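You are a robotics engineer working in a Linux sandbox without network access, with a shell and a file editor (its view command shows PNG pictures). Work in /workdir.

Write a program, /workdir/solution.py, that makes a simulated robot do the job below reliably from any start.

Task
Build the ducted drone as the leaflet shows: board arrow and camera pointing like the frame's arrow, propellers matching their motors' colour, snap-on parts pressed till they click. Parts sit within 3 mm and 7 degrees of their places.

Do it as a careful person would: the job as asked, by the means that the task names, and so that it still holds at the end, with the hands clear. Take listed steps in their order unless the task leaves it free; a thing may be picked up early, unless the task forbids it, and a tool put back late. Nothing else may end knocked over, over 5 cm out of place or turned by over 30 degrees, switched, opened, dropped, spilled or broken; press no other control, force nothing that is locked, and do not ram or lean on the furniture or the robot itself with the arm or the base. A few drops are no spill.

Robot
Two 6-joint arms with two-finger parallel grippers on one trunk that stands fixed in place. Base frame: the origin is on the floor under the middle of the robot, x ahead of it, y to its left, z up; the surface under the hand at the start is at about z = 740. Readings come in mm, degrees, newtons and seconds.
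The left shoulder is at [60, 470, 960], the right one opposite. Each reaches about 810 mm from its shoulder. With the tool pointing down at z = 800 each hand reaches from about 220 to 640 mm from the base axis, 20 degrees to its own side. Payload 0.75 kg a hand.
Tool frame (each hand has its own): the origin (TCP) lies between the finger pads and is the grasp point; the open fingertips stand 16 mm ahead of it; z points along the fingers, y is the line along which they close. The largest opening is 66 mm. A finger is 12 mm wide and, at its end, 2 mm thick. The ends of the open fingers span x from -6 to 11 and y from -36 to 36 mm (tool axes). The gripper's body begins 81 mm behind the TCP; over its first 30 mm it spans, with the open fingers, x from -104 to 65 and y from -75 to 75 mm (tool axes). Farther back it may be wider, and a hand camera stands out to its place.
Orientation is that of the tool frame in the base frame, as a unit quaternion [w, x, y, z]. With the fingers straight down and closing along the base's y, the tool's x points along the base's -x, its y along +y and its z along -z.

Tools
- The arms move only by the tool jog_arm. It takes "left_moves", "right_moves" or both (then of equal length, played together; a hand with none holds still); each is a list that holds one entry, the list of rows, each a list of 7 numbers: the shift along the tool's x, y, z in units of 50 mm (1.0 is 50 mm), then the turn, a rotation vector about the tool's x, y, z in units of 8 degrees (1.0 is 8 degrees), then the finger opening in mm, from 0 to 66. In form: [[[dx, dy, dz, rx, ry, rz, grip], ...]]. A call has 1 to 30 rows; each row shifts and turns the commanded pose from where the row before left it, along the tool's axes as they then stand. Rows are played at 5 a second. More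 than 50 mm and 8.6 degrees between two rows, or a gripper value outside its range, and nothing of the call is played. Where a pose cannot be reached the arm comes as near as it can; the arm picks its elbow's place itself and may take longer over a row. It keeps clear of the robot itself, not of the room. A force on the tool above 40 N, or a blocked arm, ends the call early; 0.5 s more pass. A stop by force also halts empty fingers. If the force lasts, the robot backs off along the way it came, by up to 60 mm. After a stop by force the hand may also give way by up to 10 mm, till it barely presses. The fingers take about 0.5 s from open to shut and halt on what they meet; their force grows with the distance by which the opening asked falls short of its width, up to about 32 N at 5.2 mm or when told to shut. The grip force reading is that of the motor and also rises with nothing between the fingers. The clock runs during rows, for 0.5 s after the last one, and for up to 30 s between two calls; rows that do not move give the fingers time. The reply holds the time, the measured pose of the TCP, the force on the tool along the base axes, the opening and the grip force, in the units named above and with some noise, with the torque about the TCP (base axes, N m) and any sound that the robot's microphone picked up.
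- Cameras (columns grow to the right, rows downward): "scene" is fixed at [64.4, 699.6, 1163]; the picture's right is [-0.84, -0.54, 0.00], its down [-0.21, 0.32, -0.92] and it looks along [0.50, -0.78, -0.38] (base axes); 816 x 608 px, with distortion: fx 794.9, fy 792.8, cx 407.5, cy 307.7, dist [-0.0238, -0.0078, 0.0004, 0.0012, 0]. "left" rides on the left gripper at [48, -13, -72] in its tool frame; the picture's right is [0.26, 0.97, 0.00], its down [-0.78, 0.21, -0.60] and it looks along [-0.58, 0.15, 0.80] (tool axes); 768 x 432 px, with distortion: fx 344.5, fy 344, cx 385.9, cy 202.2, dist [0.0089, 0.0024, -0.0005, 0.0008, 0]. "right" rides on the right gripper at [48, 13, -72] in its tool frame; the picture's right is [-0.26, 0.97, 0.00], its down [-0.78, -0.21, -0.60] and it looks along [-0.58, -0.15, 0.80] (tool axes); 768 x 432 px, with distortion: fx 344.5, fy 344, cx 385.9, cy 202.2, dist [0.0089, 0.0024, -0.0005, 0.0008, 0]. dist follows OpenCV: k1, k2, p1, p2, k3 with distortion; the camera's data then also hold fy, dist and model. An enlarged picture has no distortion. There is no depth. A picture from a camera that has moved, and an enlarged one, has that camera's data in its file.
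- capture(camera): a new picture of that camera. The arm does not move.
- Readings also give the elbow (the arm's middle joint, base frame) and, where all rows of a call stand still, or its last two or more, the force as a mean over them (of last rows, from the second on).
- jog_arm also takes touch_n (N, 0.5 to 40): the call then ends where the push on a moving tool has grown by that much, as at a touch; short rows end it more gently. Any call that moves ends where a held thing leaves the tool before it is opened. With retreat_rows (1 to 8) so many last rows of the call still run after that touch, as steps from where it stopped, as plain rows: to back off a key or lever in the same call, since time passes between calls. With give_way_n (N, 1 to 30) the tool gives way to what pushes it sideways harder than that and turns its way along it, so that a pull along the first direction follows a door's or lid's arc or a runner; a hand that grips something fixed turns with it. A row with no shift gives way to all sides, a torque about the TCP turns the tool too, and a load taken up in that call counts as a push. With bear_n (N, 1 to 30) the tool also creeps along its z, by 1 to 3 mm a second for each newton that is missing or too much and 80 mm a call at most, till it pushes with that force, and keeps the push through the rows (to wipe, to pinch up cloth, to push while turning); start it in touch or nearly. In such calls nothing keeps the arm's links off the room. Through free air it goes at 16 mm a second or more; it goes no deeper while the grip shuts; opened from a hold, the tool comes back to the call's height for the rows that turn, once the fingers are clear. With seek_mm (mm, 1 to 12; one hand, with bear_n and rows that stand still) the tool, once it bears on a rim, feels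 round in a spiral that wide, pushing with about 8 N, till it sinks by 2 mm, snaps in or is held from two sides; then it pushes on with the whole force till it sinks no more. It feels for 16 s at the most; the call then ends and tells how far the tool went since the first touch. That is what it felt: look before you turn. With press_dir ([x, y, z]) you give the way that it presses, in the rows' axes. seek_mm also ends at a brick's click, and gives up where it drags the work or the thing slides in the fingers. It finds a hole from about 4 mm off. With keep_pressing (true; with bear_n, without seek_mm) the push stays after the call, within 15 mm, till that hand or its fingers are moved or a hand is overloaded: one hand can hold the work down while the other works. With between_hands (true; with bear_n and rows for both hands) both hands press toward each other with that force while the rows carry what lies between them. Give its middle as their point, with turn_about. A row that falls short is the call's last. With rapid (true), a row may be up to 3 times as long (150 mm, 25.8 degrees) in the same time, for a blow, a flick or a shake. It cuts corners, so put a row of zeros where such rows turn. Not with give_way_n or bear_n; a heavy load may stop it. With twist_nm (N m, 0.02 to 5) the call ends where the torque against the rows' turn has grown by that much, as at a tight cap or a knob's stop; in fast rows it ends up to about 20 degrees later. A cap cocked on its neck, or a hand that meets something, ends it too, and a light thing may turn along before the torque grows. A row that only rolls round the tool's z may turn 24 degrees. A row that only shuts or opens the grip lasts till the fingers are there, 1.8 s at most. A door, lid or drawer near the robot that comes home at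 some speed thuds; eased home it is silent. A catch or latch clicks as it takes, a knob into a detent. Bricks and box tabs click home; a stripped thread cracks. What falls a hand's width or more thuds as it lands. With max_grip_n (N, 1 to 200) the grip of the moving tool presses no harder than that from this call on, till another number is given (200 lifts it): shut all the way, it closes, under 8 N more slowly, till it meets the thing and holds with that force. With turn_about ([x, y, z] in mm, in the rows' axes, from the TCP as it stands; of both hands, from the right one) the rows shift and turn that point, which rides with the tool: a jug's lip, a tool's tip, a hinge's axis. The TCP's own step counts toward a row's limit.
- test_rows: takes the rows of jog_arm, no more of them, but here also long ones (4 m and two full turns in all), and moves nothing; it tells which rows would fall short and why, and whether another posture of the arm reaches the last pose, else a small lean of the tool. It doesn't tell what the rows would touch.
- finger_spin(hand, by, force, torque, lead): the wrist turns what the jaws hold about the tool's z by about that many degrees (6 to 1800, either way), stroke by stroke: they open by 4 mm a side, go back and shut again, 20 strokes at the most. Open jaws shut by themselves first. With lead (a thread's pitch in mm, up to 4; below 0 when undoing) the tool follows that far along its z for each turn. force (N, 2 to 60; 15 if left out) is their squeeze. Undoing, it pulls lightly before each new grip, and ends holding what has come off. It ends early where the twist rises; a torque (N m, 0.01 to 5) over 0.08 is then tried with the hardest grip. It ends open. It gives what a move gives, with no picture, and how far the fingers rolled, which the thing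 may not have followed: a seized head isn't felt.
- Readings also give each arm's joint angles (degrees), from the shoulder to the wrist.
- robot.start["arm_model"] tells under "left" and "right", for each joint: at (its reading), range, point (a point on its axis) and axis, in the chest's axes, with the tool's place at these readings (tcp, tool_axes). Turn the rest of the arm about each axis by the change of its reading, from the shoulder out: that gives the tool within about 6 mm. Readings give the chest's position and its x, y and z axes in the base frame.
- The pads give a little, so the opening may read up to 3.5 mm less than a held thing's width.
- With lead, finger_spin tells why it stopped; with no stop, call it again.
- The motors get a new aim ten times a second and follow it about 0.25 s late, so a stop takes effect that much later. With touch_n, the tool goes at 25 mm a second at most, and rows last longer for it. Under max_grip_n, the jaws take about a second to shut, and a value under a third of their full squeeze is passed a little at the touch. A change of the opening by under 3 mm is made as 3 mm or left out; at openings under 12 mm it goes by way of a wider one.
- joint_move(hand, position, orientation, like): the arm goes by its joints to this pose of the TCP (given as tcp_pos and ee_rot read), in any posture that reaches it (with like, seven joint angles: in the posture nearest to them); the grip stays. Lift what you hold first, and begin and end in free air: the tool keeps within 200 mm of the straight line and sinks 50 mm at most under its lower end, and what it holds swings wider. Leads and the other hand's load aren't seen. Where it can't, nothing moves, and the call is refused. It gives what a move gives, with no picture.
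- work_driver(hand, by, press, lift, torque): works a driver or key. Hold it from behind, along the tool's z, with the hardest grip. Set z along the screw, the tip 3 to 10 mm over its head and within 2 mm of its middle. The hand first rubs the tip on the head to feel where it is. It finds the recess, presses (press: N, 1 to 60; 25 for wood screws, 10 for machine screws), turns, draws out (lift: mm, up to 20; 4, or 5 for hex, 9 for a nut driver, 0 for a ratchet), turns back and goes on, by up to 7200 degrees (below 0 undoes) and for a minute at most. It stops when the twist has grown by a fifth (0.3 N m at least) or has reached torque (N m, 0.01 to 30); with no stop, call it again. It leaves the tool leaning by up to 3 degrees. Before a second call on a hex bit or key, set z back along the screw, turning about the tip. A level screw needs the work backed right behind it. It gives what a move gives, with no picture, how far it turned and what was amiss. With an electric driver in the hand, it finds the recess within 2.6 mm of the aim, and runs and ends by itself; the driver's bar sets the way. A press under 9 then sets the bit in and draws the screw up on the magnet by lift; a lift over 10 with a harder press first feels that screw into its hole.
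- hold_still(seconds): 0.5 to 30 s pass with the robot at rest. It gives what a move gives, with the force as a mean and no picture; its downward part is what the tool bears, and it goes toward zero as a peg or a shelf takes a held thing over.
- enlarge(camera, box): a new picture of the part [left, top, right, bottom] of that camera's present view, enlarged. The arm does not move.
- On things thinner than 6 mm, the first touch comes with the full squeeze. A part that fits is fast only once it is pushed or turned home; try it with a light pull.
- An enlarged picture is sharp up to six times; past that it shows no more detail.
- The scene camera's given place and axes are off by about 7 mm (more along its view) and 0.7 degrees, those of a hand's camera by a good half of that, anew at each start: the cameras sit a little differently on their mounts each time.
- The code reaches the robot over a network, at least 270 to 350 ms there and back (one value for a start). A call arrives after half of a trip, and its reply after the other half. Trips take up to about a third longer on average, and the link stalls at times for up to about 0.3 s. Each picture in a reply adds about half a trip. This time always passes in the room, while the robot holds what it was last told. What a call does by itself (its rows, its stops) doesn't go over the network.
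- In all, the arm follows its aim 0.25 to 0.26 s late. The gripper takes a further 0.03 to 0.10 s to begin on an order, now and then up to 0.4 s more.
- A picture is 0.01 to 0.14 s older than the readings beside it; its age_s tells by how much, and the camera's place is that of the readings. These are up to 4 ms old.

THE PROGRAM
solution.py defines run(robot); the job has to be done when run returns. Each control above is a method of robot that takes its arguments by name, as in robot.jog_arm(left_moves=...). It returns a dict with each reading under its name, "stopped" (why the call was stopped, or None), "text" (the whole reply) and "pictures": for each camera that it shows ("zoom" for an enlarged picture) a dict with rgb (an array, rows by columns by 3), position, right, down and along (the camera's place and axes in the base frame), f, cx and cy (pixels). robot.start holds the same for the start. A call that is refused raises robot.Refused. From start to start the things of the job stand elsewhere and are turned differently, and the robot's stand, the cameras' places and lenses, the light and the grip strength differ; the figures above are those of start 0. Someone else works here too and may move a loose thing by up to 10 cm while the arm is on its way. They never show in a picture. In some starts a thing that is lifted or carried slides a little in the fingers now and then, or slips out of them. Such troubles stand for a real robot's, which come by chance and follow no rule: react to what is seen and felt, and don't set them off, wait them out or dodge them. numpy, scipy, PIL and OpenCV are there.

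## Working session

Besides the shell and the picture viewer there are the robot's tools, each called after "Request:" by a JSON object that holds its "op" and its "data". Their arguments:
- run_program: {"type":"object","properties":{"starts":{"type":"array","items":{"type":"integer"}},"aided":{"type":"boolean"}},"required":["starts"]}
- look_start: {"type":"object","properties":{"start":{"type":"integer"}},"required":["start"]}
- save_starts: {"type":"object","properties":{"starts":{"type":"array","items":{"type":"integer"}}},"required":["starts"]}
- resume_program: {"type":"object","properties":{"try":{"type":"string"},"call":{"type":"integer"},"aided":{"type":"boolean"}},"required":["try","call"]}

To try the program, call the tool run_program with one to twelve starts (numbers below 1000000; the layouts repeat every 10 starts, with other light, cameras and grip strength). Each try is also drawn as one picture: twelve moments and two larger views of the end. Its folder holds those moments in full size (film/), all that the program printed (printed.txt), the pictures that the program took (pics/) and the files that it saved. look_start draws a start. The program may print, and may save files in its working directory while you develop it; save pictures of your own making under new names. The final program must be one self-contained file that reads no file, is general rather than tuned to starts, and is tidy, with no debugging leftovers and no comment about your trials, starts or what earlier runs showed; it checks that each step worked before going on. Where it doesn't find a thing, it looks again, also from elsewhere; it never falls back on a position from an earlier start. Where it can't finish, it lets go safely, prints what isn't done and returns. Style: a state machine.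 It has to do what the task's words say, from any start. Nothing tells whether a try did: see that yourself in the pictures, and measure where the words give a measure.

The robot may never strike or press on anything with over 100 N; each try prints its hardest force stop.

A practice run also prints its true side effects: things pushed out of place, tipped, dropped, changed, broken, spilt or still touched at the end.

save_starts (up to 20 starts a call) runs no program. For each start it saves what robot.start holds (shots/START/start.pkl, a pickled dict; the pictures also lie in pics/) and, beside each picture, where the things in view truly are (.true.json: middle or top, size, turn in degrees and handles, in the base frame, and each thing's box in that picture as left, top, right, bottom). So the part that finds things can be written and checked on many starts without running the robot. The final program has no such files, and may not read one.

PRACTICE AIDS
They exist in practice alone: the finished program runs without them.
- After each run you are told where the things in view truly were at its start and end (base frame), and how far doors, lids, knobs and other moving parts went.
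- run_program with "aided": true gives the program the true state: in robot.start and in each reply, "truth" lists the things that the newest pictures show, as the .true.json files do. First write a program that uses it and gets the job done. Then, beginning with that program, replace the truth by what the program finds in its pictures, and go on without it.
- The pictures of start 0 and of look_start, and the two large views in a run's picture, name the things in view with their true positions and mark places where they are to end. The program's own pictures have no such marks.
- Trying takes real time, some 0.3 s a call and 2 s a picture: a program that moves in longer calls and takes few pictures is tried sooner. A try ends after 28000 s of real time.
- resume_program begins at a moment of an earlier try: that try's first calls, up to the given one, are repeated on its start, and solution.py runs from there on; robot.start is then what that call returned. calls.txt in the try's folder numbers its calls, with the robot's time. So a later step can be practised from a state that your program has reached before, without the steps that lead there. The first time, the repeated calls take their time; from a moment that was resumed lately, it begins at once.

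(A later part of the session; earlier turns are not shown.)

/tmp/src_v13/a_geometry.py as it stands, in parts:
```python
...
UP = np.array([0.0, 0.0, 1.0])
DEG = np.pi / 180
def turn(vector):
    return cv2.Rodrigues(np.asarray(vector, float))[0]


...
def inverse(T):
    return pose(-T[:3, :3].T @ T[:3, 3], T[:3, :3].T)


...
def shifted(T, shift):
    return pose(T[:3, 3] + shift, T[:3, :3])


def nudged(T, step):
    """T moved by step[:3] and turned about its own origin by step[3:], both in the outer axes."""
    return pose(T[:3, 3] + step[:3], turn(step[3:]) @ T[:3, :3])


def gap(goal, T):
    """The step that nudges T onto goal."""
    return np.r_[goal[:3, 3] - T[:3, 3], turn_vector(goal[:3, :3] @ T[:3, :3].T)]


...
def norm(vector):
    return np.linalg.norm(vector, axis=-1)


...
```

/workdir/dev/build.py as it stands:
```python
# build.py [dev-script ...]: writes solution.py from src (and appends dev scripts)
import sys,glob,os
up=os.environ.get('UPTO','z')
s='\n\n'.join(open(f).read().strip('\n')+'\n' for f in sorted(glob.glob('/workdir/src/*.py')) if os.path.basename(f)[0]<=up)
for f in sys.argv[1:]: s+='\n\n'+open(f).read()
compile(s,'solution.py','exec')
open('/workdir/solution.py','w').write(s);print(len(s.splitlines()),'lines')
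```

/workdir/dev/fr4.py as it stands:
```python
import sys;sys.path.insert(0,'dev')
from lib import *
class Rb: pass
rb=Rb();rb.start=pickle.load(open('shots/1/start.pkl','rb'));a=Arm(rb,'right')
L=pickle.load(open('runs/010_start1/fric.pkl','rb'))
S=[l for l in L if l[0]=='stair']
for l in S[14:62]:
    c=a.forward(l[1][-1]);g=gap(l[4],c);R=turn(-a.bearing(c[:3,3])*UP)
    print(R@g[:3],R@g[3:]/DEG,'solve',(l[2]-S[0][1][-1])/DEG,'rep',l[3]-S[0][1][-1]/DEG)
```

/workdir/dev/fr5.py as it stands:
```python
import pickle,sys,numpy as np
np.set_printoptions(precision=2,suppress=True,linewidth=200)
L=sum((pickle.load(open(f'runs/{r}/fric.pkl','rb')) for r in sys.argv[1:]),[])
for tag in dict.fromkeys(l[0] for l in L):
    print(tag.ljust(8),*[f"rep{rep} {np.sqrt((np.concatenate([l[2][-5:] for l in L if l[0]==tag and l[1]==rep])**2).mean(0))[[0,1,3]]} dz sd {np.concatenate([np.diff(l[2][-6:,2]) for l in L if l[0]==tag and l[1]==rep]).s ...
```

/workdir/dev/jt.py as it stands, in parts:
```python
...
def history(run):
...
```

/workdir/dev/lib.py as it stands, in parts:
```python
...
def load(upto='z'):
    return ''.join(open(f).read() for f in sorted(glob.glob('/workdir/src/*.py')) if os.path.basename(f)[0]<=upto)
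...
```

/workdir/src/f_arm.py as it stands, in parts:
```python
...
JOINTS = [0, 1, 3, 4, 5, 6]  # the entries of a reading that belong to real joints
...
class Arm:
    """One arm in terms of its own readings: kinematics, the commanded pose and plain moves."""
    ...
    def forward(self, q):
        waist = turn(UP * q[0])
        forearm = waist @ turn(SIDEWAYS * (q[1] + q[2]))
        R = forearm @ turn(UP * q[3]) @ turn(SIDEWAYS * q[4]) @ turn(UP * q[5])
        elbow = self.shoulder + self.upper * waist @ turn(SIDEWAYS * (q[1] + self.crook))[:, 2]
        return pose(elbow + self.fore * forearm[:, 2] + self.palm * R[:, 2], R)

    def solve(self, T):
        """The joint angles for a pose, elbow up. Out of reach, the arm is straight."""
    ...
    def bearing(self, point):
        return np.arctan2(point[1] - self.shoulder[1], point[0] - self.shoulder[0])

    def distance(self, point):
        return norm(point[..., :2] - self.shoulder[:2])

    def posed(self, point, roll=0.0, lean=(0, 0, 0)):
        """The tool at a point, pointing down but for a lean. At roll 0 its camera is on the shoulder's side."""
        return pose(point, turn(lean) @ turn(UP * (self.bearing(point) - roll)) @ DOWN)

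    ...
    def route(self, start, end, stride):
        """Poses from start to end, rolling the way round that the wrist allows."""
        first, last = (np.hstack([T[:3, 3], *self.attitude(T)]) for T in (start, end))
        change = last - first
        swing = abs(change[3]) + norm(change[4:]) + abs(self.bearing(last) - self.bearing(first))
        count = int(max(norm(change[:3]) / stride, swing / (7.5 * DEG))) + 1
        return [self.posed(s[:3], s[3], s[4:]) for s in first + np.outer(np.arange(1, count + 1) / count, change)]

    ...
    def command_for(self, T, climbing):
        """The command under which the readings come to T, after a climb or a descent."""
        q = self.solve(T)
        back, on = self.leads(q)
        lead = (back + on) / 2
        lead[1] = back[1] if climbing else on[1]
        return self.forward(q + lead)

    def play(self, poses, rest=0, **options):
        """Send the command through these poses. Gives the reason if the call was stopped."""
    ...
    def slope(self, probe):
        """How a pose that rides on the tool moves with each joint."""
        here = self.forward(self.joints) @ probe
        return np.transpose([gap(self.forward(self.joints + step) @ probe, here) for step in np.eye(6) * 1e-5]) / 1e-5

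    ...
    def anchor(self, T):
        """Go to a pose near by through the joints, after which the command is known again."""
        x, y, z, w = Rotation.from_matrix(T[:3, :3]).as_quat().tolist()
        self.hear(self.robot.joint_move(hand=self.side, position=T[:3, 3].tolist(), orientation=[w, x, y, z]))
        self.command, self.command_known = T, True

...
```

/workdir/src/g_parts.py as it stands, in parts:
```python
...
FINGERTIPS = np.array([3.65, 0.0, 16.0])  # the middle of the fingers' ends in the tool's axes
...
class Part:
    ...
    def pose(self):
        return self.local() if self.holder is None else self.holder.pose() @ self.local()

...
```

View /tmp/a.png

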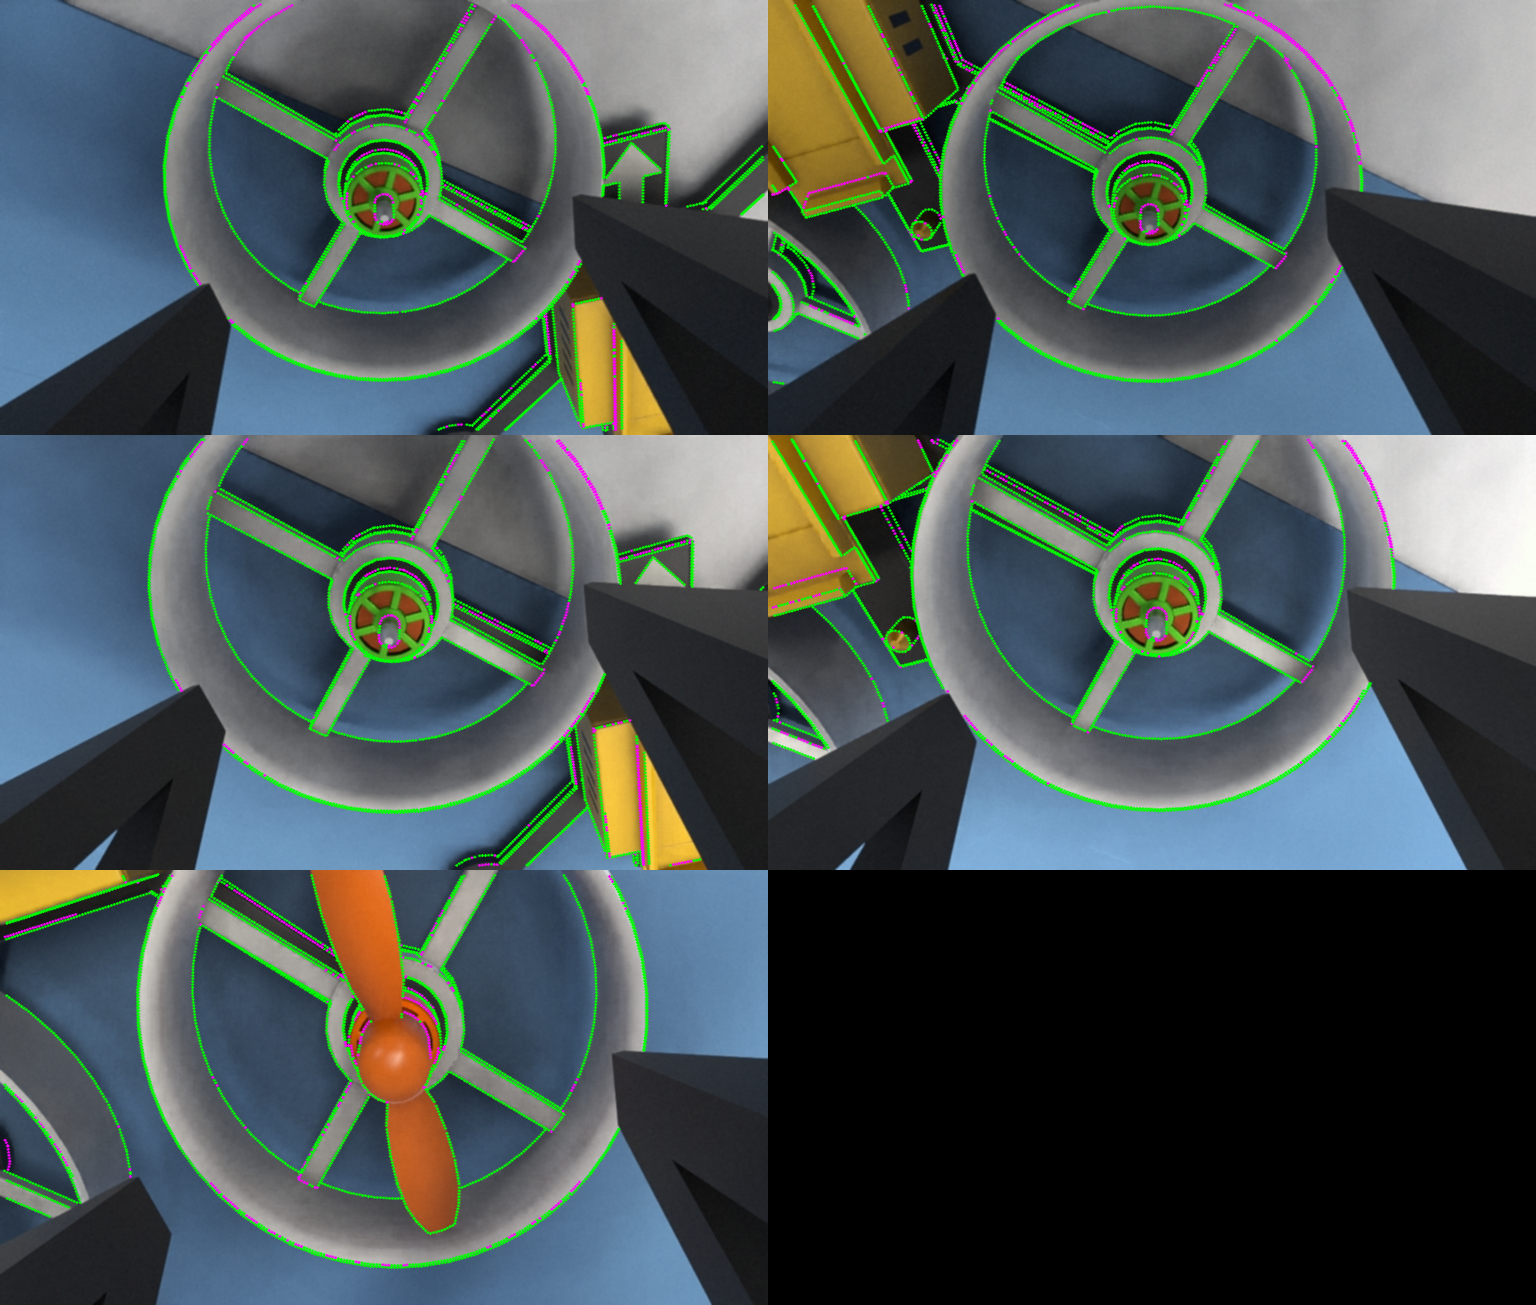

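```bash
cd /workdir; awk '/^ALIGN/{p=1} /^PRESS/{p=0} p&&/glide|ALIGN/' runs/014_start2/log.txt | cut -c1-200 | sed -n 1,62p
```

```text
ALIGN c168 t=220.4 cpu=15 
   glide to 22.5 c169: 39.3(1.1,2.2) 37.6(-0.1,0.5) 35.8(-0.2,-0.3) 34.3(-0.9,-0.3) 33.4(-1.8,-0.4) 32.8(-3.2,-0.4) 29.6(-0.1,-0.6) 28.1(0.2,-0.3) 26.2(0.4,-0.6) 23.9(-0.1,-0.4) 22.7(-0.4,-0.4) ang [-
   glide to 8.0 c181: 22.4(-0.2,-0.2) 19.9(0.1,-0.0) 17.3(0.6,-0.1) 13.9(1.2,0.1) 11.4(1.0,0.1) 9.0(0.9,0.2) ang [ 0.31 -0.39  0.11]
ALIGN c188 t=245.2 cpu=15 
   glide to 22.5 c189: 33.2(0.1,0.1) 31.9(-0.5,0.1) 31.2(-1.7,0.1) 29.3(-0.4,0.0) 27.1(-0.6,0.1) 25.2(0.2,0.1) 23.5(0.1,0.1) 21.1(1.2,-0.0) ang [ 0.35 -0.14  0.2 ]
   glide to 8.0 c198: 21.0(1.1,0.2) 17.6(1.9,0.2) 15.0(2.3,0.4) 12.6(2.4,0.1) 10.9(1.6,0.4) 8.8(0.2,0.2) ang [ 0.69 -0.63  0.13]
   glide to -3.0 c203: 8.8(0.2,0.2) 6.6(-0.7,0.4) 6.1(-2.5,0.4) 6.1(-3.5,0.2) 6.1(-3.9,0.2) ang [0.12 0.26 0.14]
ALIGN c209 t=270.4 cpu=15 
   glide to 22.5 c210: 32.4(-2.7,0.1) 32.2(-4.7,-0.1) 28.7(-1.6,-0.0) 27.5(-0.8,-0.3) 26.2(-0.8,-0.3) 25.2(-0.9,-0.1) 23.3(-0.3,-0.1) ang [-0.11  0.52  0.11]
   glide to 8.0 c218: 23.2(-0.1,0.1) 21.5(-0.2,0.1) 19.3(0.6,0.1) 17.8(1.1,0.1) 15.5(1.6,0.0) 12.4(2.5,0.3) 8.1(3.3,0.1) ang [0.37 0.04 0.17]
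ALIGN c226 t=290.8 cpu=16 
   glide to 22.5 c227: 35.1(2.7,0.5) 32.2(3.5,0.3) 28.0(3.5,0.4) 25.5(0.7,0.3) 24.7(-0.4,-0.4) 23.6(-1.2,-0.4) 22.7(-2.8,-0.5) ang [0.06 0.53 0.44]
   glide to 8.0 c235: 22.7(-2.7,-0.3) 21.2(-2.3,-0.5) 19.5(-0.9,-0.6) 18.6(-1.3,-0.6) 15.5(-0.6,-0.5) 14.1(-0.1,-0.5) 11.7(0.6,-0.5) 8.5(0.8,-0.4) ang [0.13 0.46 0.32]
   glide to -3.0 c242: 8.5(0.8,-0.4) 6.8(0.7,-0.6) 5.3(0.4,-0.2) 2.8(0.6,0.4) 0.3(1.1,0.1) -0.2(0.4,0.4) -0.3(-0.1,0.3) -0.3(-0.2,0.5) ang [0.06 0.68 0.23]
ALIGN c290 t=371.5 cpu=17 
   glide to 24.0 c291: 38.2(-2.6,1.8) 37.3(-2.2,0.4) 34.1(1.0,-0.0) 33.3(0.3,-0.4) 33.2(-0.6,-0.4) 32.9(-0.8,-0.5) 30.8(-0.8,-0.3) 28.7(-0.8,-0.0) 26.5(-0.2,-0.3) 24.2(-0.2,-0.3) ang [-0.03  0.64  0.3
   glide to 9.5 c302: 24.0(-0.2,-0.1) 21.1(0.4,0.2) 16.9(4.1,-0.7) 14.6(2.4,-0.1) 12.4(2.2,-0.3) 12.0(-0.1,-0.3) 9.6(-0.1,0.3) ang [ 0.35 -0.66 -0.5 ]
   glide to -3.0 c308: 9.6(-0.1,0.3) 9.6(-0.9,0.3) 8.3(-1.6,0.2) 7.8(-2.8,0.5) 5.0(-2.4,0.4) 3.5(-1.7,0.1) 2.9(-1.2,0.2) 0.4(-1.0,0.4) 0.2(-1.1,0.4) 0.1(-1.4,0.5) -0.1(-1.5,0.6) ang [-0.12  0.03 -0.  
ALIGN c357 t=459.5 cpu=19 
   glide to 33.3 c358: 50.1(-2.1,-1.3) 49.0(-1.7,-1.3) 47.9(-1.2,-0.8) 47.0(-1.4,-0.1) 45.7(-0.7,0.6) 43.3(-0.2,0.6) 41.9(0.2,0.5) 39.7(0.2,0.4) 37.0(1.4,0.5) 34.2(2.2,0.4) ang [ 0.43  0.01 -0.15]
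   glide to 18.8 c369: 34.6(2.2,0.7) 31.7(3.1,0.2) 29.4(2.1,0.4) 27.5(0.8,-0.1) 26.0(-0.1,0.1) 24.3(-1.1,-0.3) 21.3(-1.4,-0.2) 20.6(-3.3,0.0) 18.6(-1.0,-0.2) ang [ 0.34  0.3  -0.11]
ALIGN c379 t=486.9 cpu=19 
   glide to 33.3 c380: 42.4(0.2,0.5) 40.5(0.4,0.5) 40.0(-0.2,0.5) 38.8(-1.7,0.4) 37.5(-1.6,0.2) 36.1(-1.5,0.2) 33.3(-1.2,0.3) ang [ 0.19  0.6  -0.03]
   glide to 18.8 c388: 33.3(-1.1,0.3) 31.9(-0.9,-0.5) 29.5(-0.8,-0.6) 27.4(-0.4,-0.7) 26.1(0.4,-0.5) 23.2(1.2,-0.4) 22.0(0.7,-0.7) 19.5(0.6,-0.6) ang [0.24 0.63 0.  ]
ALIGN c397 t=508.7 cpu=20 
   glide to 33.3 c398: 45.2(-0.6,0.0) 40.7(3.0,-1.8) 38.2(2.4,-1.2) 35.9(1.5,-1.0) 34.8(0.6,0.5) 32.8(0.4,1.0) ang [ 0.25 -0.6  -0.27]
   glide to 18.8 c405: 33.0(-0.2,1.0) 30.4(-0.4,0.9) 30.5(-1.5,0.9) 28.4(-1.9,1.0) 28.2(-3.6,0.5) 25.1(-1.0,0.5) 23.5(-0.7,0.8) 22.1(-0.8,-0.2) 19.9(-0.7,-0.4) 18.1(-0.6,-0.5) ang [-0.1   0.15  0.02]
   glide to -3.0 c414: 18.1(-0.6,-0.5) 13.6(0.1,-0.4) 11.4(0.2,-0.6) 9.3(0.7,-0.7) 7.5(1.3,-0.6) 5.1(1.0,-0.7) 3.3(1.0,-0.7) 3.2(0.7,-0.7) 3.1(0.6,-0.7) 2.8(-0.0,-0.6) ang [-0.26  0.34  0.05]
ALIGN c473 t=606.1 cpu=22 
   glide to 33.3 c474: 48.4(1.6,0.1) 46.5(1.7,-0.1) 44.7(1.1,-0.1) 42.2(0.6,-0.1) 40.5(0.2,0.0) 40.1(-0.8,-0.1) 39.0(-2.0,-0.1) 38.1(-2.6,-0.1) 36.8(-2.2,-0.1) 34.4(-1.5,-0.0) 32.1(0.2,-0.1) ang [-0.0
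   glide to 18.8 c486: 32.3(0.5,0.2) 30.9(0.3,-0.0) 29.2(0.6,0.2) 25.3(1.2,0.3) 22.4(1.4,0.2) 20.2(1.8,0.1) 17.7(1.9,0.3) ang [ 0.43  0.16 -0.1 ]
ALIGN c494 t=632.5 cpu=22 
   glide to 33.3 c495: 43.6(2.0,0.0) 40.1(2.7,0.1) 37.7(2.4,0.1) 35.8(1.0,0.2) 33.5(0.2,0.1) ang [ 0.56 -0.09 -0.31]
   glide to 18.8 c501: 34.1(0.1,0.2) 32.3(-0.3,0.2) 30.8(-1.4,0.2) 30.7(-2.9,0.0) 29.2(-2.4,0.5) 26.9(-1.1,0.2) 25.0(-0.9,0.3) 23.5(-0.8,0.1) 21.4(-0.7,-0.5) 19.3(0.6,-0.5) ang [ 0.03  0.51 -0.16]
ALIGN c512 t=654.6 cpu=23 
   glide to 33.3 c513: 43.4(-1.1,-0.1) 39.9(3.6,-0.7) 37.4(2.3,-0.2) 35.5(0.8,-0.1) 33.9(0.5,-0.0) ang [ 0.63 -0.67  0.03]
   glide to 18.8 c519: 34.4(0.3,-0.1) 33.2(-3.5,0.2) 30.6(-1.7,-0.1) 29.6(-0.9,0.2) 28.9(-1.4,-0.2) 27.0(-1.5,-0.2) 24.9(-0.1,-0.2) 23.0(0.6,-0.1) 20.2(1.1,-0.2) 18.5(1.3,-0.4) ang [-0.29  0.23  0.25]
ALIGN c530 t=676.8 cpu=24 
   glide to 33.3 c531: 44.3(0.1,-0.5) 39.7(3.5,-0.7) 37.1(1.8,-0.4) 36.1(1.4,-0.5) 35.1(-0.7,-0.2) 33.5(-0.9,-0.2) ang [ 0.45 -0.64  0.04]
   glide to 18.8 c538: 33.5(-1.4,-0.0) 32.6(-3.1,-0.1) 31.3(-2.7,-0.1) 28.6(-0.4,-0.0) 26.9(-0.1,-0.2) 24.4(-0.6,-0.1) 23.0(-0.1,-0.3) 20.9(-0.5,0.3) 18.2(0.2,0.2) ang [ 0.06 -0.26  0.24]
   glide to -3.0 c546: 18.2(0.2,0.2) 15.9(-0.2,0.1) 11.5(0.0,0.2) 9.6(0.9,0.1) 8.4(0.3,0.2) 6.1(0.7,-0.4) 3.8(1.3,-0.3) 3.7(0.8,-0.3) 3.6(0.6,-0.3) 3.3(0.3,-0.2) ang [-0.21 -0.1   0.27]
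ALIGN c589 t=755.4 cpu=26 
   glide to 33.3 c590: 44.3(0.3,-1.4) 43.2(-0.7,-1.6) 41.8(-0.4,-1.2) 40.8(-0.5,-0.7) 39.2(-1.1,-0.4) 38.0(-0.6,0.2) 35.8(-0.3,0.3) 32.5(1.9,0.8) ang [0.22 0.52 0.28]
   glide to 18.8 c599: 32.8(2.0,0.8) 30.7(2.5,0.9) 27.0(3.4,1.0) 24.9(0.6,1.0) 23.2(-0.3,1.1) 21.9(-0.1,1.1) 18.8(0.1,0.8) ang [ 0.6  -0.01  0.42]
ALIGN c607 t=777.8 cpu=26 
   glide to 33.3 c608: 44.2(-0.6,0.8) 43.8(-0.9,0.8) 42.5(-0.7,0.8) 40.3(0.1,0.9) 37.9(1.1,0.0) 34.0(2.4,0.1) ang [0.44 0.04 0.36]
   glide to 18.8 c615: 33.7(2.3,0.1) 30.2(2.9,-0.2) 28.4(-0.0,-0.2) 27.2(0.3,-0.1) 24.8(0.4,-0.1) 24.3(-0.9,-0.2) 22.5(-1.3,-0.2) 21.8(-2.6,-0.3) 19.1(-1.4,-0.3) ang [0.35 0.36 0.42]
ALIGN c625 t=799.5 cpu=26 
   glide to 33.3 c626: 45.0(-3.0,-0.0) 41.7(-0.2,-1.6) 39.9(-0.0,-0.2) 38.7(-0.5,-0.4) 37.5(-0.5,-0.1) 35.4(-0.6,-0.0) 33.7(-0.7,-0.2) ang [0.08 0.02 0.11]
   glide to 18.8 c634: 33.5(-0.5,0.1) 31.6(-0.3,-0.1) 29.7(-0.1,0.0) 26.4(1.0,0.0) 24.3(0.9,-0.1) 20.6(2.2,0.1) 18.6(2.5,-0.0) ang [ 0.53 -0.53  0.15]
ALIGN c642 t=820.0 cpu=27 
   glide to 33.3 c643: 43.4(1.1,-1.0) 40.6(2.3,-0.9) 36.8(3.0,-0.7) 34.9(1.1,-0.6) 33.1(-0.2,-0.8) ang [ 0.52 -0.54  0.1 ]
   glide to 18.8 c649: 33.2(-0.5,-0.6) 32.4(-1.0,-0.3) 31.7(-2.9,0.4) 29.1(-1.4,0.3) 26.8(-0.2,0.3) 26.5(-0.2,0.4) 24.8(-0.0,0.4) 23.5(-0.1,0.2) 20.5(1.2,0.3) 16.8(2.3,0.4) ang [ 0.48 -0.43  0.13]
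ALIGN c660 t=841.8 cpu=27 
   glide to 33.3 c661: 44.1(1.5,-0.0) 41.1(2.3,-0.5) 37.2(2.1,-0.5) 35.4(2.0,-0.3) 34.4(0.5,-0.4) 32.4(-0.9,-0.3) ang [ 0.56 -0.41  0.07]
   glide to 18.8 c668: 32.3(-1.1,0.1) 32.2(-2.6,0.0) 29.5(-1.6,0.1) 27.3(-0.6,0.1) 26.8(-1.2,0.2) 23.8(0.3,0.1) 20.1(1.3,0.3) 18.4(1.7,0.1) ang [ 0.47 -0.08  0.15]
ALIGN c677 t=862.3 cpu=27 
   glide to 33.3 c678: 45.1(2.2,0.1) 41.0(2.7,0.3) 37.8(1.9,0.2) 35.9(0.4,0.1) 34.4(0.3,0.0) 32.3(-0.9,0.2) ang [0.42 0.03 0.22]
   glide to 18.8 c685: 32.4(-0.9,0.1) 30.0(-0.8,0.1) 29.7(-2.0,-0.0) 28.6(-2.7,0.1) 25.7(-0.7,0.2) 24.9(-0.7,0.2) 24.0(-0.9,0.2) 21.8(-0.6,0.1) 18.5(0.7,0.1) ang [0.12 0.53 0.27]
   glide to -3.0 c693: 18.5(0.7,0.1) 14.2(1.2,0.2) 12.2(1.8,-0.0) 11.2(0.5,0.0) 9.1(1.3,0.1) 5.8(1.6,-0.2) 4.9(0.8,-0.2) 3.8(1.2,-0.3) 3.6(1.0,-0.2) 3.4(0.6,-0.2) 2.9(0.4,-0.2) ang [0.14 0.54 0.19]
ALIGN c792 t=1027.0 cpu=29 
   glide to 33.3 c793: 47.4(2.6,2.5) 47.6(1.2,1.3) 45.5(0.7,0.3) 43.6(0.7,-0.0) 40.4(0.8,0.0) 39.0(0.7,-0.2) 37.2(-0.2,-0.3) 35.4(-0.7,-0.3) 35.1(-2.1,-0.4) 34.2(-3.2,-0.2) ang [-0.32 -0.25 -0.04]
```

```bash
cd /workdir; cat > dev/jt2.py <<'EOF'
import sys;sys.path.insert(0,'dev')
from jt import *
H=[h for h in history(sys.argv[1]) if int(sys.argv[2])<=h[0]<=int(sys.argv[3])]
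C=np.array([h[3].solve(h[4])/DEG for h in H]);Q=np.array([np.array(h[6][h[1]+'_joint angles'])[JOINTS] for h in H]);S=np.array([h[3].solve(h[5])/DEG for h in H])
print((S-Q).mean(0),(S-Q).std(0))
Q=Q+(S-Q).mean(0)
im=np.full((1000,1500,3),255,np.uint8);n=len(H)
for k,j in enumerate((1,2,4)):
    t=np.arange(n);tr=np.polyval(np.polyfit(t,C[:,j],1),t)*0
    y0=170+k*330
    for g in np.arange(-1.5,1.6,.5): cv2.line(im,(0,int(y0-g*100)),(1500,int(y0-g*100)),(200,200,200) if g else (120,120,120))
    lead=C[:,j]-Q[:,j];dq=np.diff(Q[:,j],prepend=Q[0,j])
    for i in range(n):
        x=int(20+i*1460/n);col=(0,160,0) if dq[i]>.15 else (0,0,255) if dq[i]<-.15 else (0,0,0)
        cv2.circle(im,(x,int(y0-lead[i]*100)),4,col,-1)
        if i: cv2.line(im,(int(20+(i-1)*1460/n),int(y0-lead[i-1]*100)),(x,int(y0-lead[i]*100)),(150,150,150))
        cv2.line(im,(x,y0+150),(x,int(y0+150-np.clip(dq[i],-1,1)*50)),(255,0,0),2)
cv2.imwrite('/tmp/a.png',im)
EOF
python3 dev/jt2.py 014_start2 590 700
```

```text
[ 0.   -0.03  0.06  0.   -0.08  0.08] [0.04 0.04 0.07 0.05 0.08 0.06]
```

View /tmp/a.png

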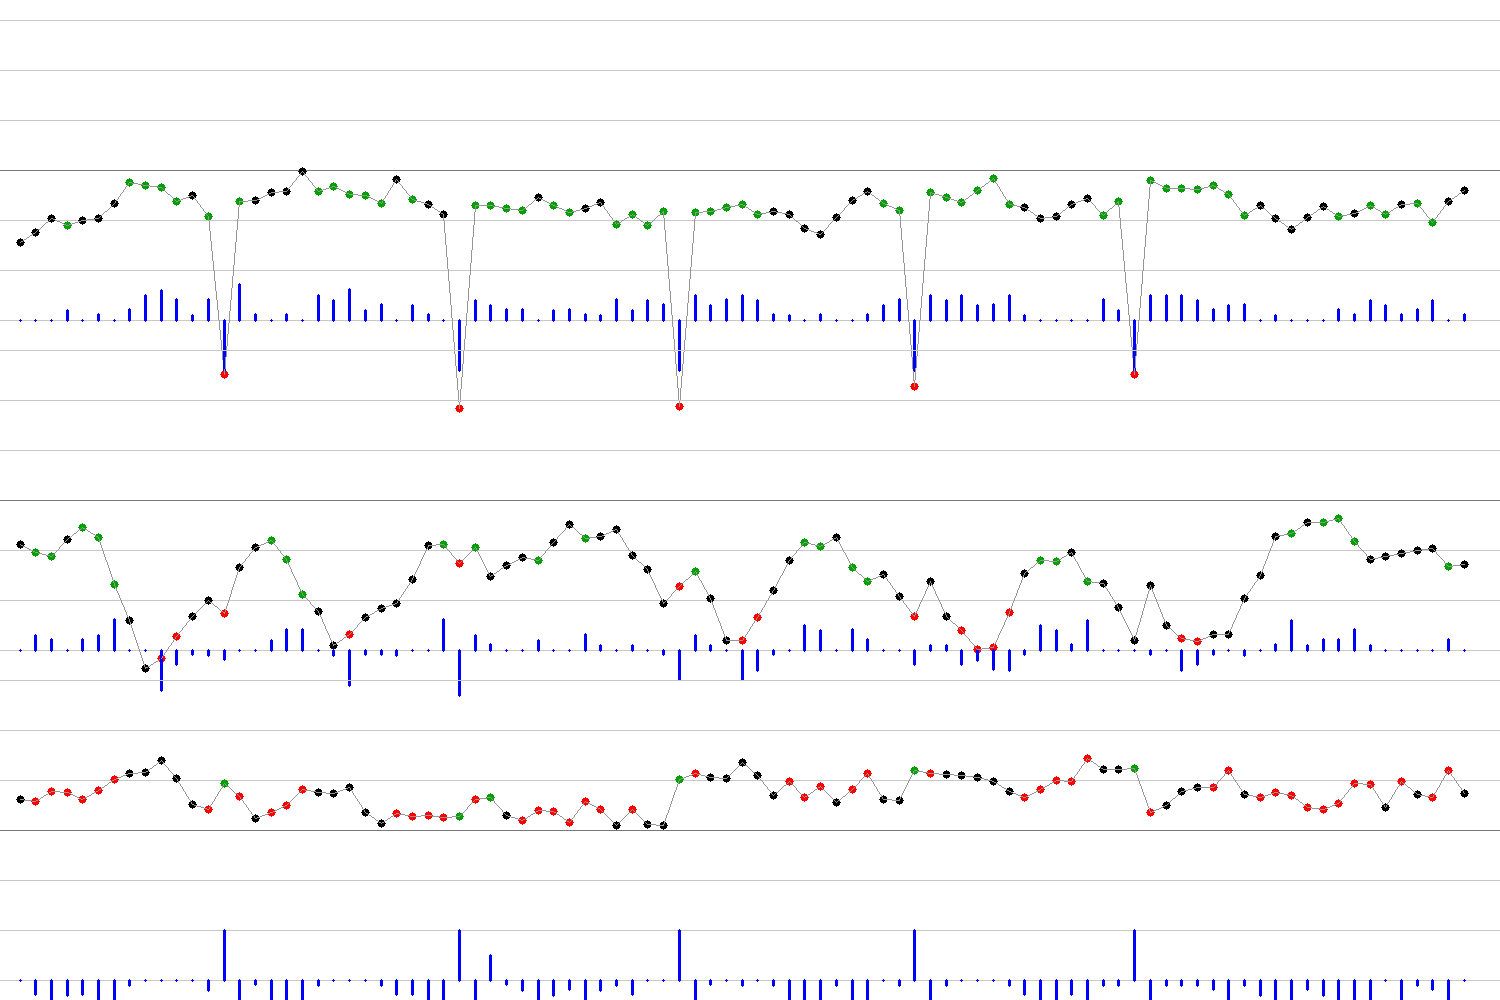

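```bash
cd /workdir; for r in 009_start0 010_start0 011_start0; do echo == $r; ls runs/$r | tr '\n' ' '; awk '/def steer/{p=1} /def climb/{p=0} p' runs/$r/solution.py; done; python3 dev/fr5.py 011_start0 011_start1; cat dev/x_fric.py; python3 dev/fr4.py | cut -c1-170 | head -36
```

```text
== 009_start0
calls.txt film film.png pics printed.txt solution.py == 010_start0
calls.txt film film.png fric.pkl pics printed.txt solution.py == 011_start0
calls.txt film film.png log.pkl log.txt pics printed.txt solution.py state_147.pkl state_49.pkl state_93.pkl v001.jpg v002.jpg v003.jpg v004.jpg v005.jpg v006.jpg v007.jpg v008.jpg v009.jpg v010.jpg v011.jpg v012.jpg v013.jpg v014.jpg v015.jpg v016.jpg v017.jpg v018.jpg v019.jpg v020.jpg v021.jpg v022.jpg v023.jpg v024.jpg v025.jpg v026.jpg v027.jpg v028.jpg v029.jpg v030.jpg v031.jpg v032.jpg v033.jpg v034.jpg v035.jpg v036.jpg v037.jpg v038.jpg v039.jpg v040.jpg v041.jpg v042.jpg v043.jpg v044.jpg v045.jpg     def steer(self, miss, probe):
        """Move a pose that rides on the tool by a small step, sparing the sticky joints where the angle allows."""
        slope = self.slope(probe)
        change = np.linalg.solve(slope, miss)
        for joint in STICKY:
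            trade = np.eye(6)[joint]
            trade[NIMBLE] = -np.linalg.solve(slope[:3, NIMBLE], slope[:3, joint])
            if norm(slope[3:] @ trade * change[joint]) < 0.6 * DEG:
                change -= trade * change[joint]
        lead, (back, on) = self.solve(self.command) - self.joints, self.leads(self.joints)
        lead = np.select([change > 0.03 * DEG, change < -0.03 * DEG], [np.maximum(lead, on), np.minimum(lead, back)], lead)
        return self.play(self.route(self.command, self.forward(self.joints + lead + change), 8), rest=1)

    def bear(self, force, probe):
        """Push straight down on what the tool rests on with so many newtons more."""
        q = self.solve(self.command) - self.slope(probe)[2] * force / STIFFNESS
        return self.play(self.route(self.command, self.forward(q), 4), rest=2)

import pickle
def run(robot):
    a=Arm(robot,'right');L=[];rng=np.random.default_rng(1)
    base=a.posed(np.array([410,-175,820.]))
    a.anchor(shifted(base,40*UP));a.play(a.route(a.command,base,15),2)
    q0=a.solve(base)
    def go(tag,qs,rest=1):
        a.play([a.forward(q) for q in qs],rest)
        pickle.dump(L,open('fric.pkl','wb'));L.append((tag,np.array(qs),a.joints.copy(),np.array(a.reply['right_joint angles'])[JOINTS],a.read.copy(),a.reply['t']))
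    # staircase
    x=0
    for d,n in ((1,12),(-1,28),(1,28)):
        for _ in range(n):
            x+=d*0.1*DEG;go('stair',[q0+x*np.array([1,1,-1,1,-1,1])])
    # dither
    band=np.array([.25,.75,.5,.5,.55,.5])*DEG
    for tag,amps in (('d1',np.linspace(2.5,.3,12)),('d2',np.repeat(np.linspace(1.8,.4,8),2)),('none',[0,0])):
        for k in range(12):
            q=a.solve(shifted(base,rng.uniform(-4,4,3)))
            sg=(-1.)**(np.arange(len(amps))//(2 if tag=='d2' else 1))
            go(tag,[q+s*A*band*np.array([1,1,-1,1,1,1]) for s,A in zip(sg,amps)]+[q])
    # descents
    for tag,n,st in (('desc1',1,2),('desc4',4,2),('descslow',8,1)):
        for rep in range(2):
            T=shifted(base,rng.uniform(-10,10,3)+30*UP);go('up',[a.solve(P) for P in a.route(a.command,T,20)],2)
            T=shifted(T,-20*UP);go('down',[a.solve(T)],2)
            for k in range(10 if n==1 else 4):
                qs=[]
                for i in range(n): T=shifted(T,-st*UP);qs.append(a.solve(T))
                go(tag,qs)
    pickle.dump(L,open('fric.pkl','wb'))
[-3.    0.13 -7.56] [ 0.03  0.98 -0.1 ] solve [ 0.8   1.66 -0.66  0.83 -0.82  0.89] rep [ 0.77  1.65 -0.62  0.9  -0.82  0.8 ]
[-2.45  0.71 -8.02] [ 0.    0.92 -0.16] solve [ 0.79  1.67 -0.65  0.7  -0.8   0.95] rep [ 0.77  1.65 -0.52  0.7  -0.82  0.9 ]
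[-2.76  1.65 -8.98] [ 0.02  0.97 -0.22] solve [ 0.8   1.65 -0.47  0.62 -0.81  1.  ] rep [ 0.77  1.65 -0.42  0.7  -0.82  0.9 ]
[ -3.76   2.12 -10.33] [ 0.07  1.12 -0.38] solve [ 0.73  1.62 -0.2   0.59 -0.81  1.06] rep [ 0.67  1.65 -0.12  0.7  -0.82  0.9 ]
[ -3.7    0.88 -10.69] [0.19 1.13 0.14] solve [ 0.43  1.58 -0.11  0.63 -0.73  0.15] rep [ 0.37  1.65 -0.12  0.7  -0.72  0.1 ]
[ -4.29   0.73 -11.06] [-0.07  1.41  0.23] solve [ 0.42  1.58 -0.11  0.21 -0.36  0.25] rep [ 0.37  1.55 -0.12  0.3  -0.32  0.1 ]
[ -3.68   1.66 -11.42] [0.01 1.31 0.17] solve [ 0.4   1.56 -0.07  0.21 -0.38  0.23] rep [ 0.37  1.55 -0.12  0.3  -0.32  0.1 ]
[ -4.16   1.93 -12.38] [ 0.17  1.42 -0.03] solve [ 0.27  1.55  0.08  0.3  -0.31  0.18] rep [ 0.27  1.55  0.08  0.3  -0.32  0.1 ]
[ -4.22   1.46 -13.24] [ 0.28  1.43 -0.19] solve [ 0.06  1.54  0.22  0.35 -0.33  0.05] rep [ 0.07  1.55  0.28  0.3  -0.32 -0.  ]
[ -5.04   1.63 -14.3 ] [ 0.3   1.48 -0.25] solve [-0.03  1.46  0.54  0.26 -0.42  0.02] rep [-0.03  1.45  0.48  0.3  -0.32 -0.1 ]
[ -6.11   0.7  -14.46] [-0.15  1.94  0.06] solve [-0.04  1.46  0.5  -0.38  0.17 -0.  ] rep [-0.13  1.45  0.48 -0.3   0.18 -0.2 ]
[ -5.44   1.7  -14.62] [-0.08  1.84  0.  ] solve [-0.05  1.43  0.52 -0.38  0.19 -0.01] rep [-0.13  1.45  0.48 -0.3   0.18 -0.2 ]
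[ -4.79   2.2  -14.99] [ 0.    1.74 -0.06] solve [-0.13  1.42  0.54 -0.38  0.18 -0.08] rep [-0.13  1.35  0.58 -0.3   0.18 -0.2 ]
[ -5.52   1.51 -15.35] [ 0.08  1.63 -0.11] solve [-0.35  1.19  0.97 -0.39 -0.02 -0.29] rep [-0.43  1.25  0.78 -0.3   0.18 -0.3 ]
[ -5.15   1.98 -14.81] [ 0.2   1.64 -0.17] solve [-0.44  1.09  0.94 -0.35  0.21 -0.41] rep [-0.43  1.15  0.88 -0.4   0.38 -0.4 ]
[ -4.34   1.58 -15.18] [ 0.28  1.54 -0.33] solve [-0.63  1.1   0.92 -0.35  0.22 -0.49] rep [-0.63  1.15  0.88 -0.4   0.38 -0.5 ]
[ -4.55   1.5  -15.24] [ 0.32  1.7  -0.02] solve [-0.75  1.06  0.93 -0.41  0.5  -0.95] rep [-0.73  1.05  0.98 -0.4   0.48 -1.  ]
[ -4.13   1.55 -15.21] [ 0.4   1.6  -0.08] solve [-0.88  0.97  1.02 -0.41  0.51 -1.08] rep [-0.93  0.95  1.08 -0.4   0.58 -1.2 ]
[ -5.18   0.73 -15.27] [-0.03  1.79  0.12] solve [-0.9   0.82  1.23 -1.02  0.74 -1.  ] rep [-0.93  0.85  1.08 -1.    0.98 -1.  ]
[ -4.86   1.76 -14.64] [0.05 1.69 0.07] solve [-0.9   0.65  1.32 -1.02  0.82 -1.01] rep [-0.93  0.75  1.28 -1.    0.98 -1.  ]
[ -4.7    1.63 -14.2 ] [ 0.17  1.7  -0.24] solve [-1.07  0.53  1.36 -0.97  1.01 -0.95] rep [-1.03  0.55  1.38 -1.    0.98 -1.  ]
[ -4.6    1.43 -14.07] [ 0.24  1.6  -0.41] solve [-1.23  0.37  1.53 -0.98  1.   -1.  ] rep [-1.23  0.35  1.58 -1.    0.98 -1.  ]
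[ -4.29   1.32 -14.43] [ 0.33  1.5  -0.1 ] solve [-1.38  0.3   1.66 -1.    0.93 -1.5 ] rep [-1.43  0.35  1.58 -1.    0.98 -1.6 ]
[ -4.53   1.64 -14.1 ] [ 0.3   1.43 -0.04] solve [-1.42  0.1   1.88 -1.13  0.95 -1.58] rep [-1.43  0.15  1.88 -1.    1.08 -1.7 ]
[ -5.65   0.99 -14.17] [0.05 1.8  0.15] solve [-1.49  0.04  1.95 -1.53  1.42 -1.68] rep [-1.53  0.05  1.88 -1.5   1.48 -1.7 ]
[ -4.83   0.87 -14.23] [ 0.12  1.7  -0.01] solve [-1.65  0.02  1.92 -1.53  1.47 -1.73] rep [-1.63  0.05  1.88 -1.5   1.48 -1.7 ]
[ -5.58  -0.21 -13.57] [0.04 1.8  0.05] solve [-1.65 -0.02  1.91 -1.53  1.51 -1.73] rep [-1.63 -0.05  1.98 -1.5   1.48 -1.7 ]
[ -6.32  -1.28 -13.  ] [-0.03  1.9   0.1 ] solve [-1.65 -0.04  1.9  -1.53  1.54 -1.73] rep [-1.63 -0.05  1.88 -1.5   1.58 -1.7 ]
[ -6.86  -1.12 -12.53] [-0.11  2.    0.01] solve [-1.49 -0.02  1.84 -1.52  1.58 -1.44] rep [-1.43 -0.05  1.88 -1.6   1.58 -1.4 ]
[ -6.65  -1.79 -11.77] [-0.19  1.74  0.07] solve [-1.44 -0.12  1.91 -1.52  1.25 -1.39] rep [-1.43 -0.05  1.88 -1.5   1.38 -1.4 ]
[ -7.17  -2.41 -11.2 ] [-0.16  1.81  0.12] solve [-1.43 -0.12  1.87 -1.39  1.26 -1.45] rep [-1.43 -0.05  1.88 -1.5   1.28 -1.4 ]
[ -7.62  -2.31 -10.64] [-0.38  1.84  0.28] solve [-1.22 -0.14  1.85 -1.55  1.22 -1.25] rep [-1.23 -0.15  1.88 -1.5   1.28 -1.3 ]
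[-6.38 -2.03 -9.17] [-0.06  1.68 -0.13] solve [-1.23 -0.09  1.49 -1.07  1.28 -1.06] rep [-1.23 -0.15  1.48 -1.1   1.28 -1.  ]
[-6.09 -2.14 -8.51] [ 0.04  1.6  -0.19] solve [-1.19 -0.06  1.36 -0.85  1.2  -1.03] rep [-1.13 -0.15  1.38 -0.9   1.18 -1.  ]
[-6.43 -3.03 -7.94] [-0.08  1.59 -0.13] solve [-1.15 -0.08  1.35 -0.89  1.12 -0.97] rep [-1.13 -0.05  1.38 -0.9   1.18 -1.  ]
[-6.18 -2.73 -6.98] [-0.09  1.55  0.03] solve [-1.01 -0.07  1.19 -0.81  1.13 -0.98] rep [-0.93 -0.05  1.18 -0.9   1.18 -1.  ]Traceback (most recent call last):
  File "/workdir/dev/fr5.py", line 3, in <module>
    L=sum((pickle.load(open(f'runs/{r}/fric.pkl','rb')) for r in sys.argv[1:]),[])
  File "/workdir/dev/fr5.py", line 3, in <genexpr>
    L=sum((pickle.load(open(f'runs/{r}/fric.pkl','rb')) for r in sys.argv[1:]),[])
                       ~~~~^^^^^^^^^^^^^^^^^^^^^^^^^^^
FileNotFoundError: [Errno 2] No such file or directory: 'runs/011_start0/fric.pkl'
```

```bash
cd /workdir; cat > dev/jt3.py <<'EOF'
# how predictable are glide steps, by elbow regime
import sys;sys.path.insert(0,'dev')
from jt import *
R=[]
for run in sys.argv[1:]:
    last=None
    for c,s,nr,a,C,T,o in history(run):
        qc,q=a.solve(C),np.array(o[s+'_joint angles'])[JOINTS]*DEG
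        if last and last[3]==s and nr==2 and last[4]==2 and s=='right':
            dc=qc-last[0];dq=q-last[1];Rm=turn(-UP*a.bearing(T[:3,3]));dp=Rm@(T[:3,3]-last[2][:3,3])
            a.joints=a.solve(T);J=Rm@a.slope(np.eye(4))[:3]
            if norm(gap(C,last[5])[3:])<1e-4 and dp[2]<-0.3 and a.distance(T[:3,3])<560: R.append(np.r_[dc[[1,2,4]]/DEG,dq[[1,2,4]]/DEG,dp[[0,2]],J[0,[1,2,4]]*DEG,J[2,[1,2,4]]*DEG])
        last=qc,q,T,s,nr,C
R=np.array(R);print(len(R),'J radial',R[:,8:11].mean(0),'J z',R[:,11:].mean(0))
prev=np.r_[0,R[:-1,4]]
for name,k in (('stuck',(abs(R[:,4])<.05)&(abs(prev)<.15)),('fwd',(prev>.15)&(R[:,1]>.1)),('back',(prev<-.15)&(R[:,1]<-.05))):
    A=np.c_[R[k,:2],np.ones(k.sum())]
    for lab,j in (('dr',6),('dz',7),('dq2',3),('dq3',4),('dq5',5)):
        w=np.linalg.lstsq(A,R[k,j],rcond=None)[0];print(name,k.sum(),lab,w,'res',(R[k,j]-A@w).std().round(2))
EOF
python3 dev/jt3.py 014_start0 014_start2 014_start1
python3 - <<'EOF'
import sys;sys.path.insert(0,'dev')
from lib import *
class Rb: pass
rb=Rb();rb.start=pickle.load(open('shots/1/start.pkl','rb'));a=Arm(rb,'right')
for r in ('010_start0','010_start1'):
    L=pickle.load(open(f'runs/{r}/fric.pkl','rb'))
    for tag in ('d1','d2','none'):
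        E=np.array([turn(-a.bearing(l[4][:3,3])*UP)@gap(l[4],a.forward(l[1][-1]))[:3] for l in L if l[0]==tag])
        if len(E): print(r,tag,E.mean(0),E.std(0))
EOF
```

```text
1147 J radial [-3.05 -6.67 -3.48] J z [-7.97 -4.14 -0.08]
stuck 393 dr [ 0.2   2.11 -0.02] res 0.5
stuck 393 dz [-2.51  1.54 -1.39] res 0.78
stuck 393 dq2 [0.83 0.04 0.04] res 0.1
stuck 393 dq3 [0. 0. 0.] res 0.0
stuck 393 dq5 [-0.94 -0.76 -0.01] res 0.12
fwd 118 dr [-1.33 -4.26  0.61] res 0.54
fwd 118 dz [-4.27 -4.74 -0.25] res 0.74
fwd 118 dq2 [ 0.91  0.16 -0.04] res 0.09
fwd 118 dq3 [ 0.06  1.1  -0.03] res 0.14
fwd 118 dq5 [-0.82 -1.11 -0.  ] res 0.11
back 63 dr [ 3.5  -1.83 -0.78] res 0.6
back 63 dz [ 0.29  0.16 -1.84] res 0.52
back 63 dq2 [ 1.14 -0.02 -0.06] res 0.1
back 63 dq3 [-0.28  1.05  0.08] res 0.12
back 63 dq5 [-0.84 -0.88  0.02] res 0.09
010_start0 d1 [ -5.75  -0.15 -11.22] [0.87 0.54 0.82]
010_start0 d2 [ -6.17   0.34 -10.34] [1.02 0.95 1.05]
010_start0 none [ -6.78   0.09 -12.03] [1.64 1.15 1.99]
010_start1 d1 [ -6.01  -0.37 -11.02] [0.55 0.35 0.73]
010_start1 d2 [ -6.25  -0.13 -10.08] [0.47 0.45 0.74]
010_start1 none [-6.08 -0.11 -9.96] [1.38 1.28 2.46]
```

```bash
cd /workdir; cat > dev/x_fric3.py <<'EOF'
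import pickle
def run(robot):
    a=Arm(robot,'right');L=[];rng=np.random.default_rng(int(robot.start['right_tcp_pos'][0]*10));probe=pose(FINGERTIPS)
    a.anchor(a.posed(np.array([410,-175,860.])))
    for rep,p in enumerate([(410,-175,770),(490,-185,770),(340,-165,770),(412,-254,770),(424,-96,790)]):
      for tag in ((.2,0,.4,2),(.2,.1,.4,2),(.3,.15,.4,2),(.2,.1,.25,2),(.2,.1,.4,1.2),(.2,.1,.6,2)):
        sr,st,g,stride=tag
        goal=a.posed(np.array(p,float)+rng.uniform(-5,5,3)+16*UP,rng.uniform(-.5,.5))@probe
        Rb=turn(UP*a.bearing(goal[:3,3]));slant=Rb@[sr,st,0]
        def at(h): return shifted(goal,h*UP+max(h,0)*slant)
        T=shifted(at(30),np.r_[rng.uniform(-3,3,2),0])@inverse(probe);top=shifted(T,20*UP+35*slant)
        a.play(a.route(a.command,a.command_for(top,True),20)+a.route(a.command_for(top,True),a.command_for(T,False),10),2)
        C=nudged(a.command@probe,gap(at(30),a.read@probe))@inverse(probe);D=shifted(C,18*UP+35*slant)
        a.play(a.route(a.command,D,15)+[D]+a.route(D,C,5),2);tr=[]
        for k in range(40):
            far=(a.read@probe)[2,3]-goal[2,3];miss=gap(at(far),a.read@probe)
            tr.append(np.r_[Rb.T[:2]@miss[:3],far,norm(miss[3:])/DEG])
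            if far<-3: break
            step=Rb.T@(g*miss[:3]-stride*slant*(far>0.5*stride))
            step[0]=min(step[0],0.1)
            if st: step[1]=min(step[1],0.05)
            a.play([shifted(a.command,Rb@step-stride*UP)],1)
        L.append((tag,rep,np.array(tr)));pickle.dump(L,open('fric.pkl','wb'))
EOF
cat > dev/fr6.py <<'EOF'
import pickle,sys,numpy as np
np.set_printoptions(precision=2,suppress=True,linewidth=220)
L=sum((pickle.load(open(f'runs/{r}/fric.pkl','rb')) for r in sys.argv[1:]),[])
for tag in dict.fromkeys(l[0] for l in L):
    T=[l[2] for l in L if l[0]==tag]
    def E(lo,hi): return np.concatenate([t[(t[:,2]>lo)&(t[:,2]<=hi),:2] for t in T])
    print(tag,*[f"| {lo}..{hi} m{E(lo,hi).mean(0)} s{E(lo,hi).std(0)}" for lo,hi in((24,40),(8,14),(0,4),(-4,0))],'P>1.1 %.2f'%(np.linalg.norm(E(-2,2),axis=1)>1.1).mean(),'ang %.2f'%np.mean([t[-1,3] for t in T]))
EOF
UPTO=g python3 dev/build.py dev/x_fric3.py
```

```text
909 lines
```

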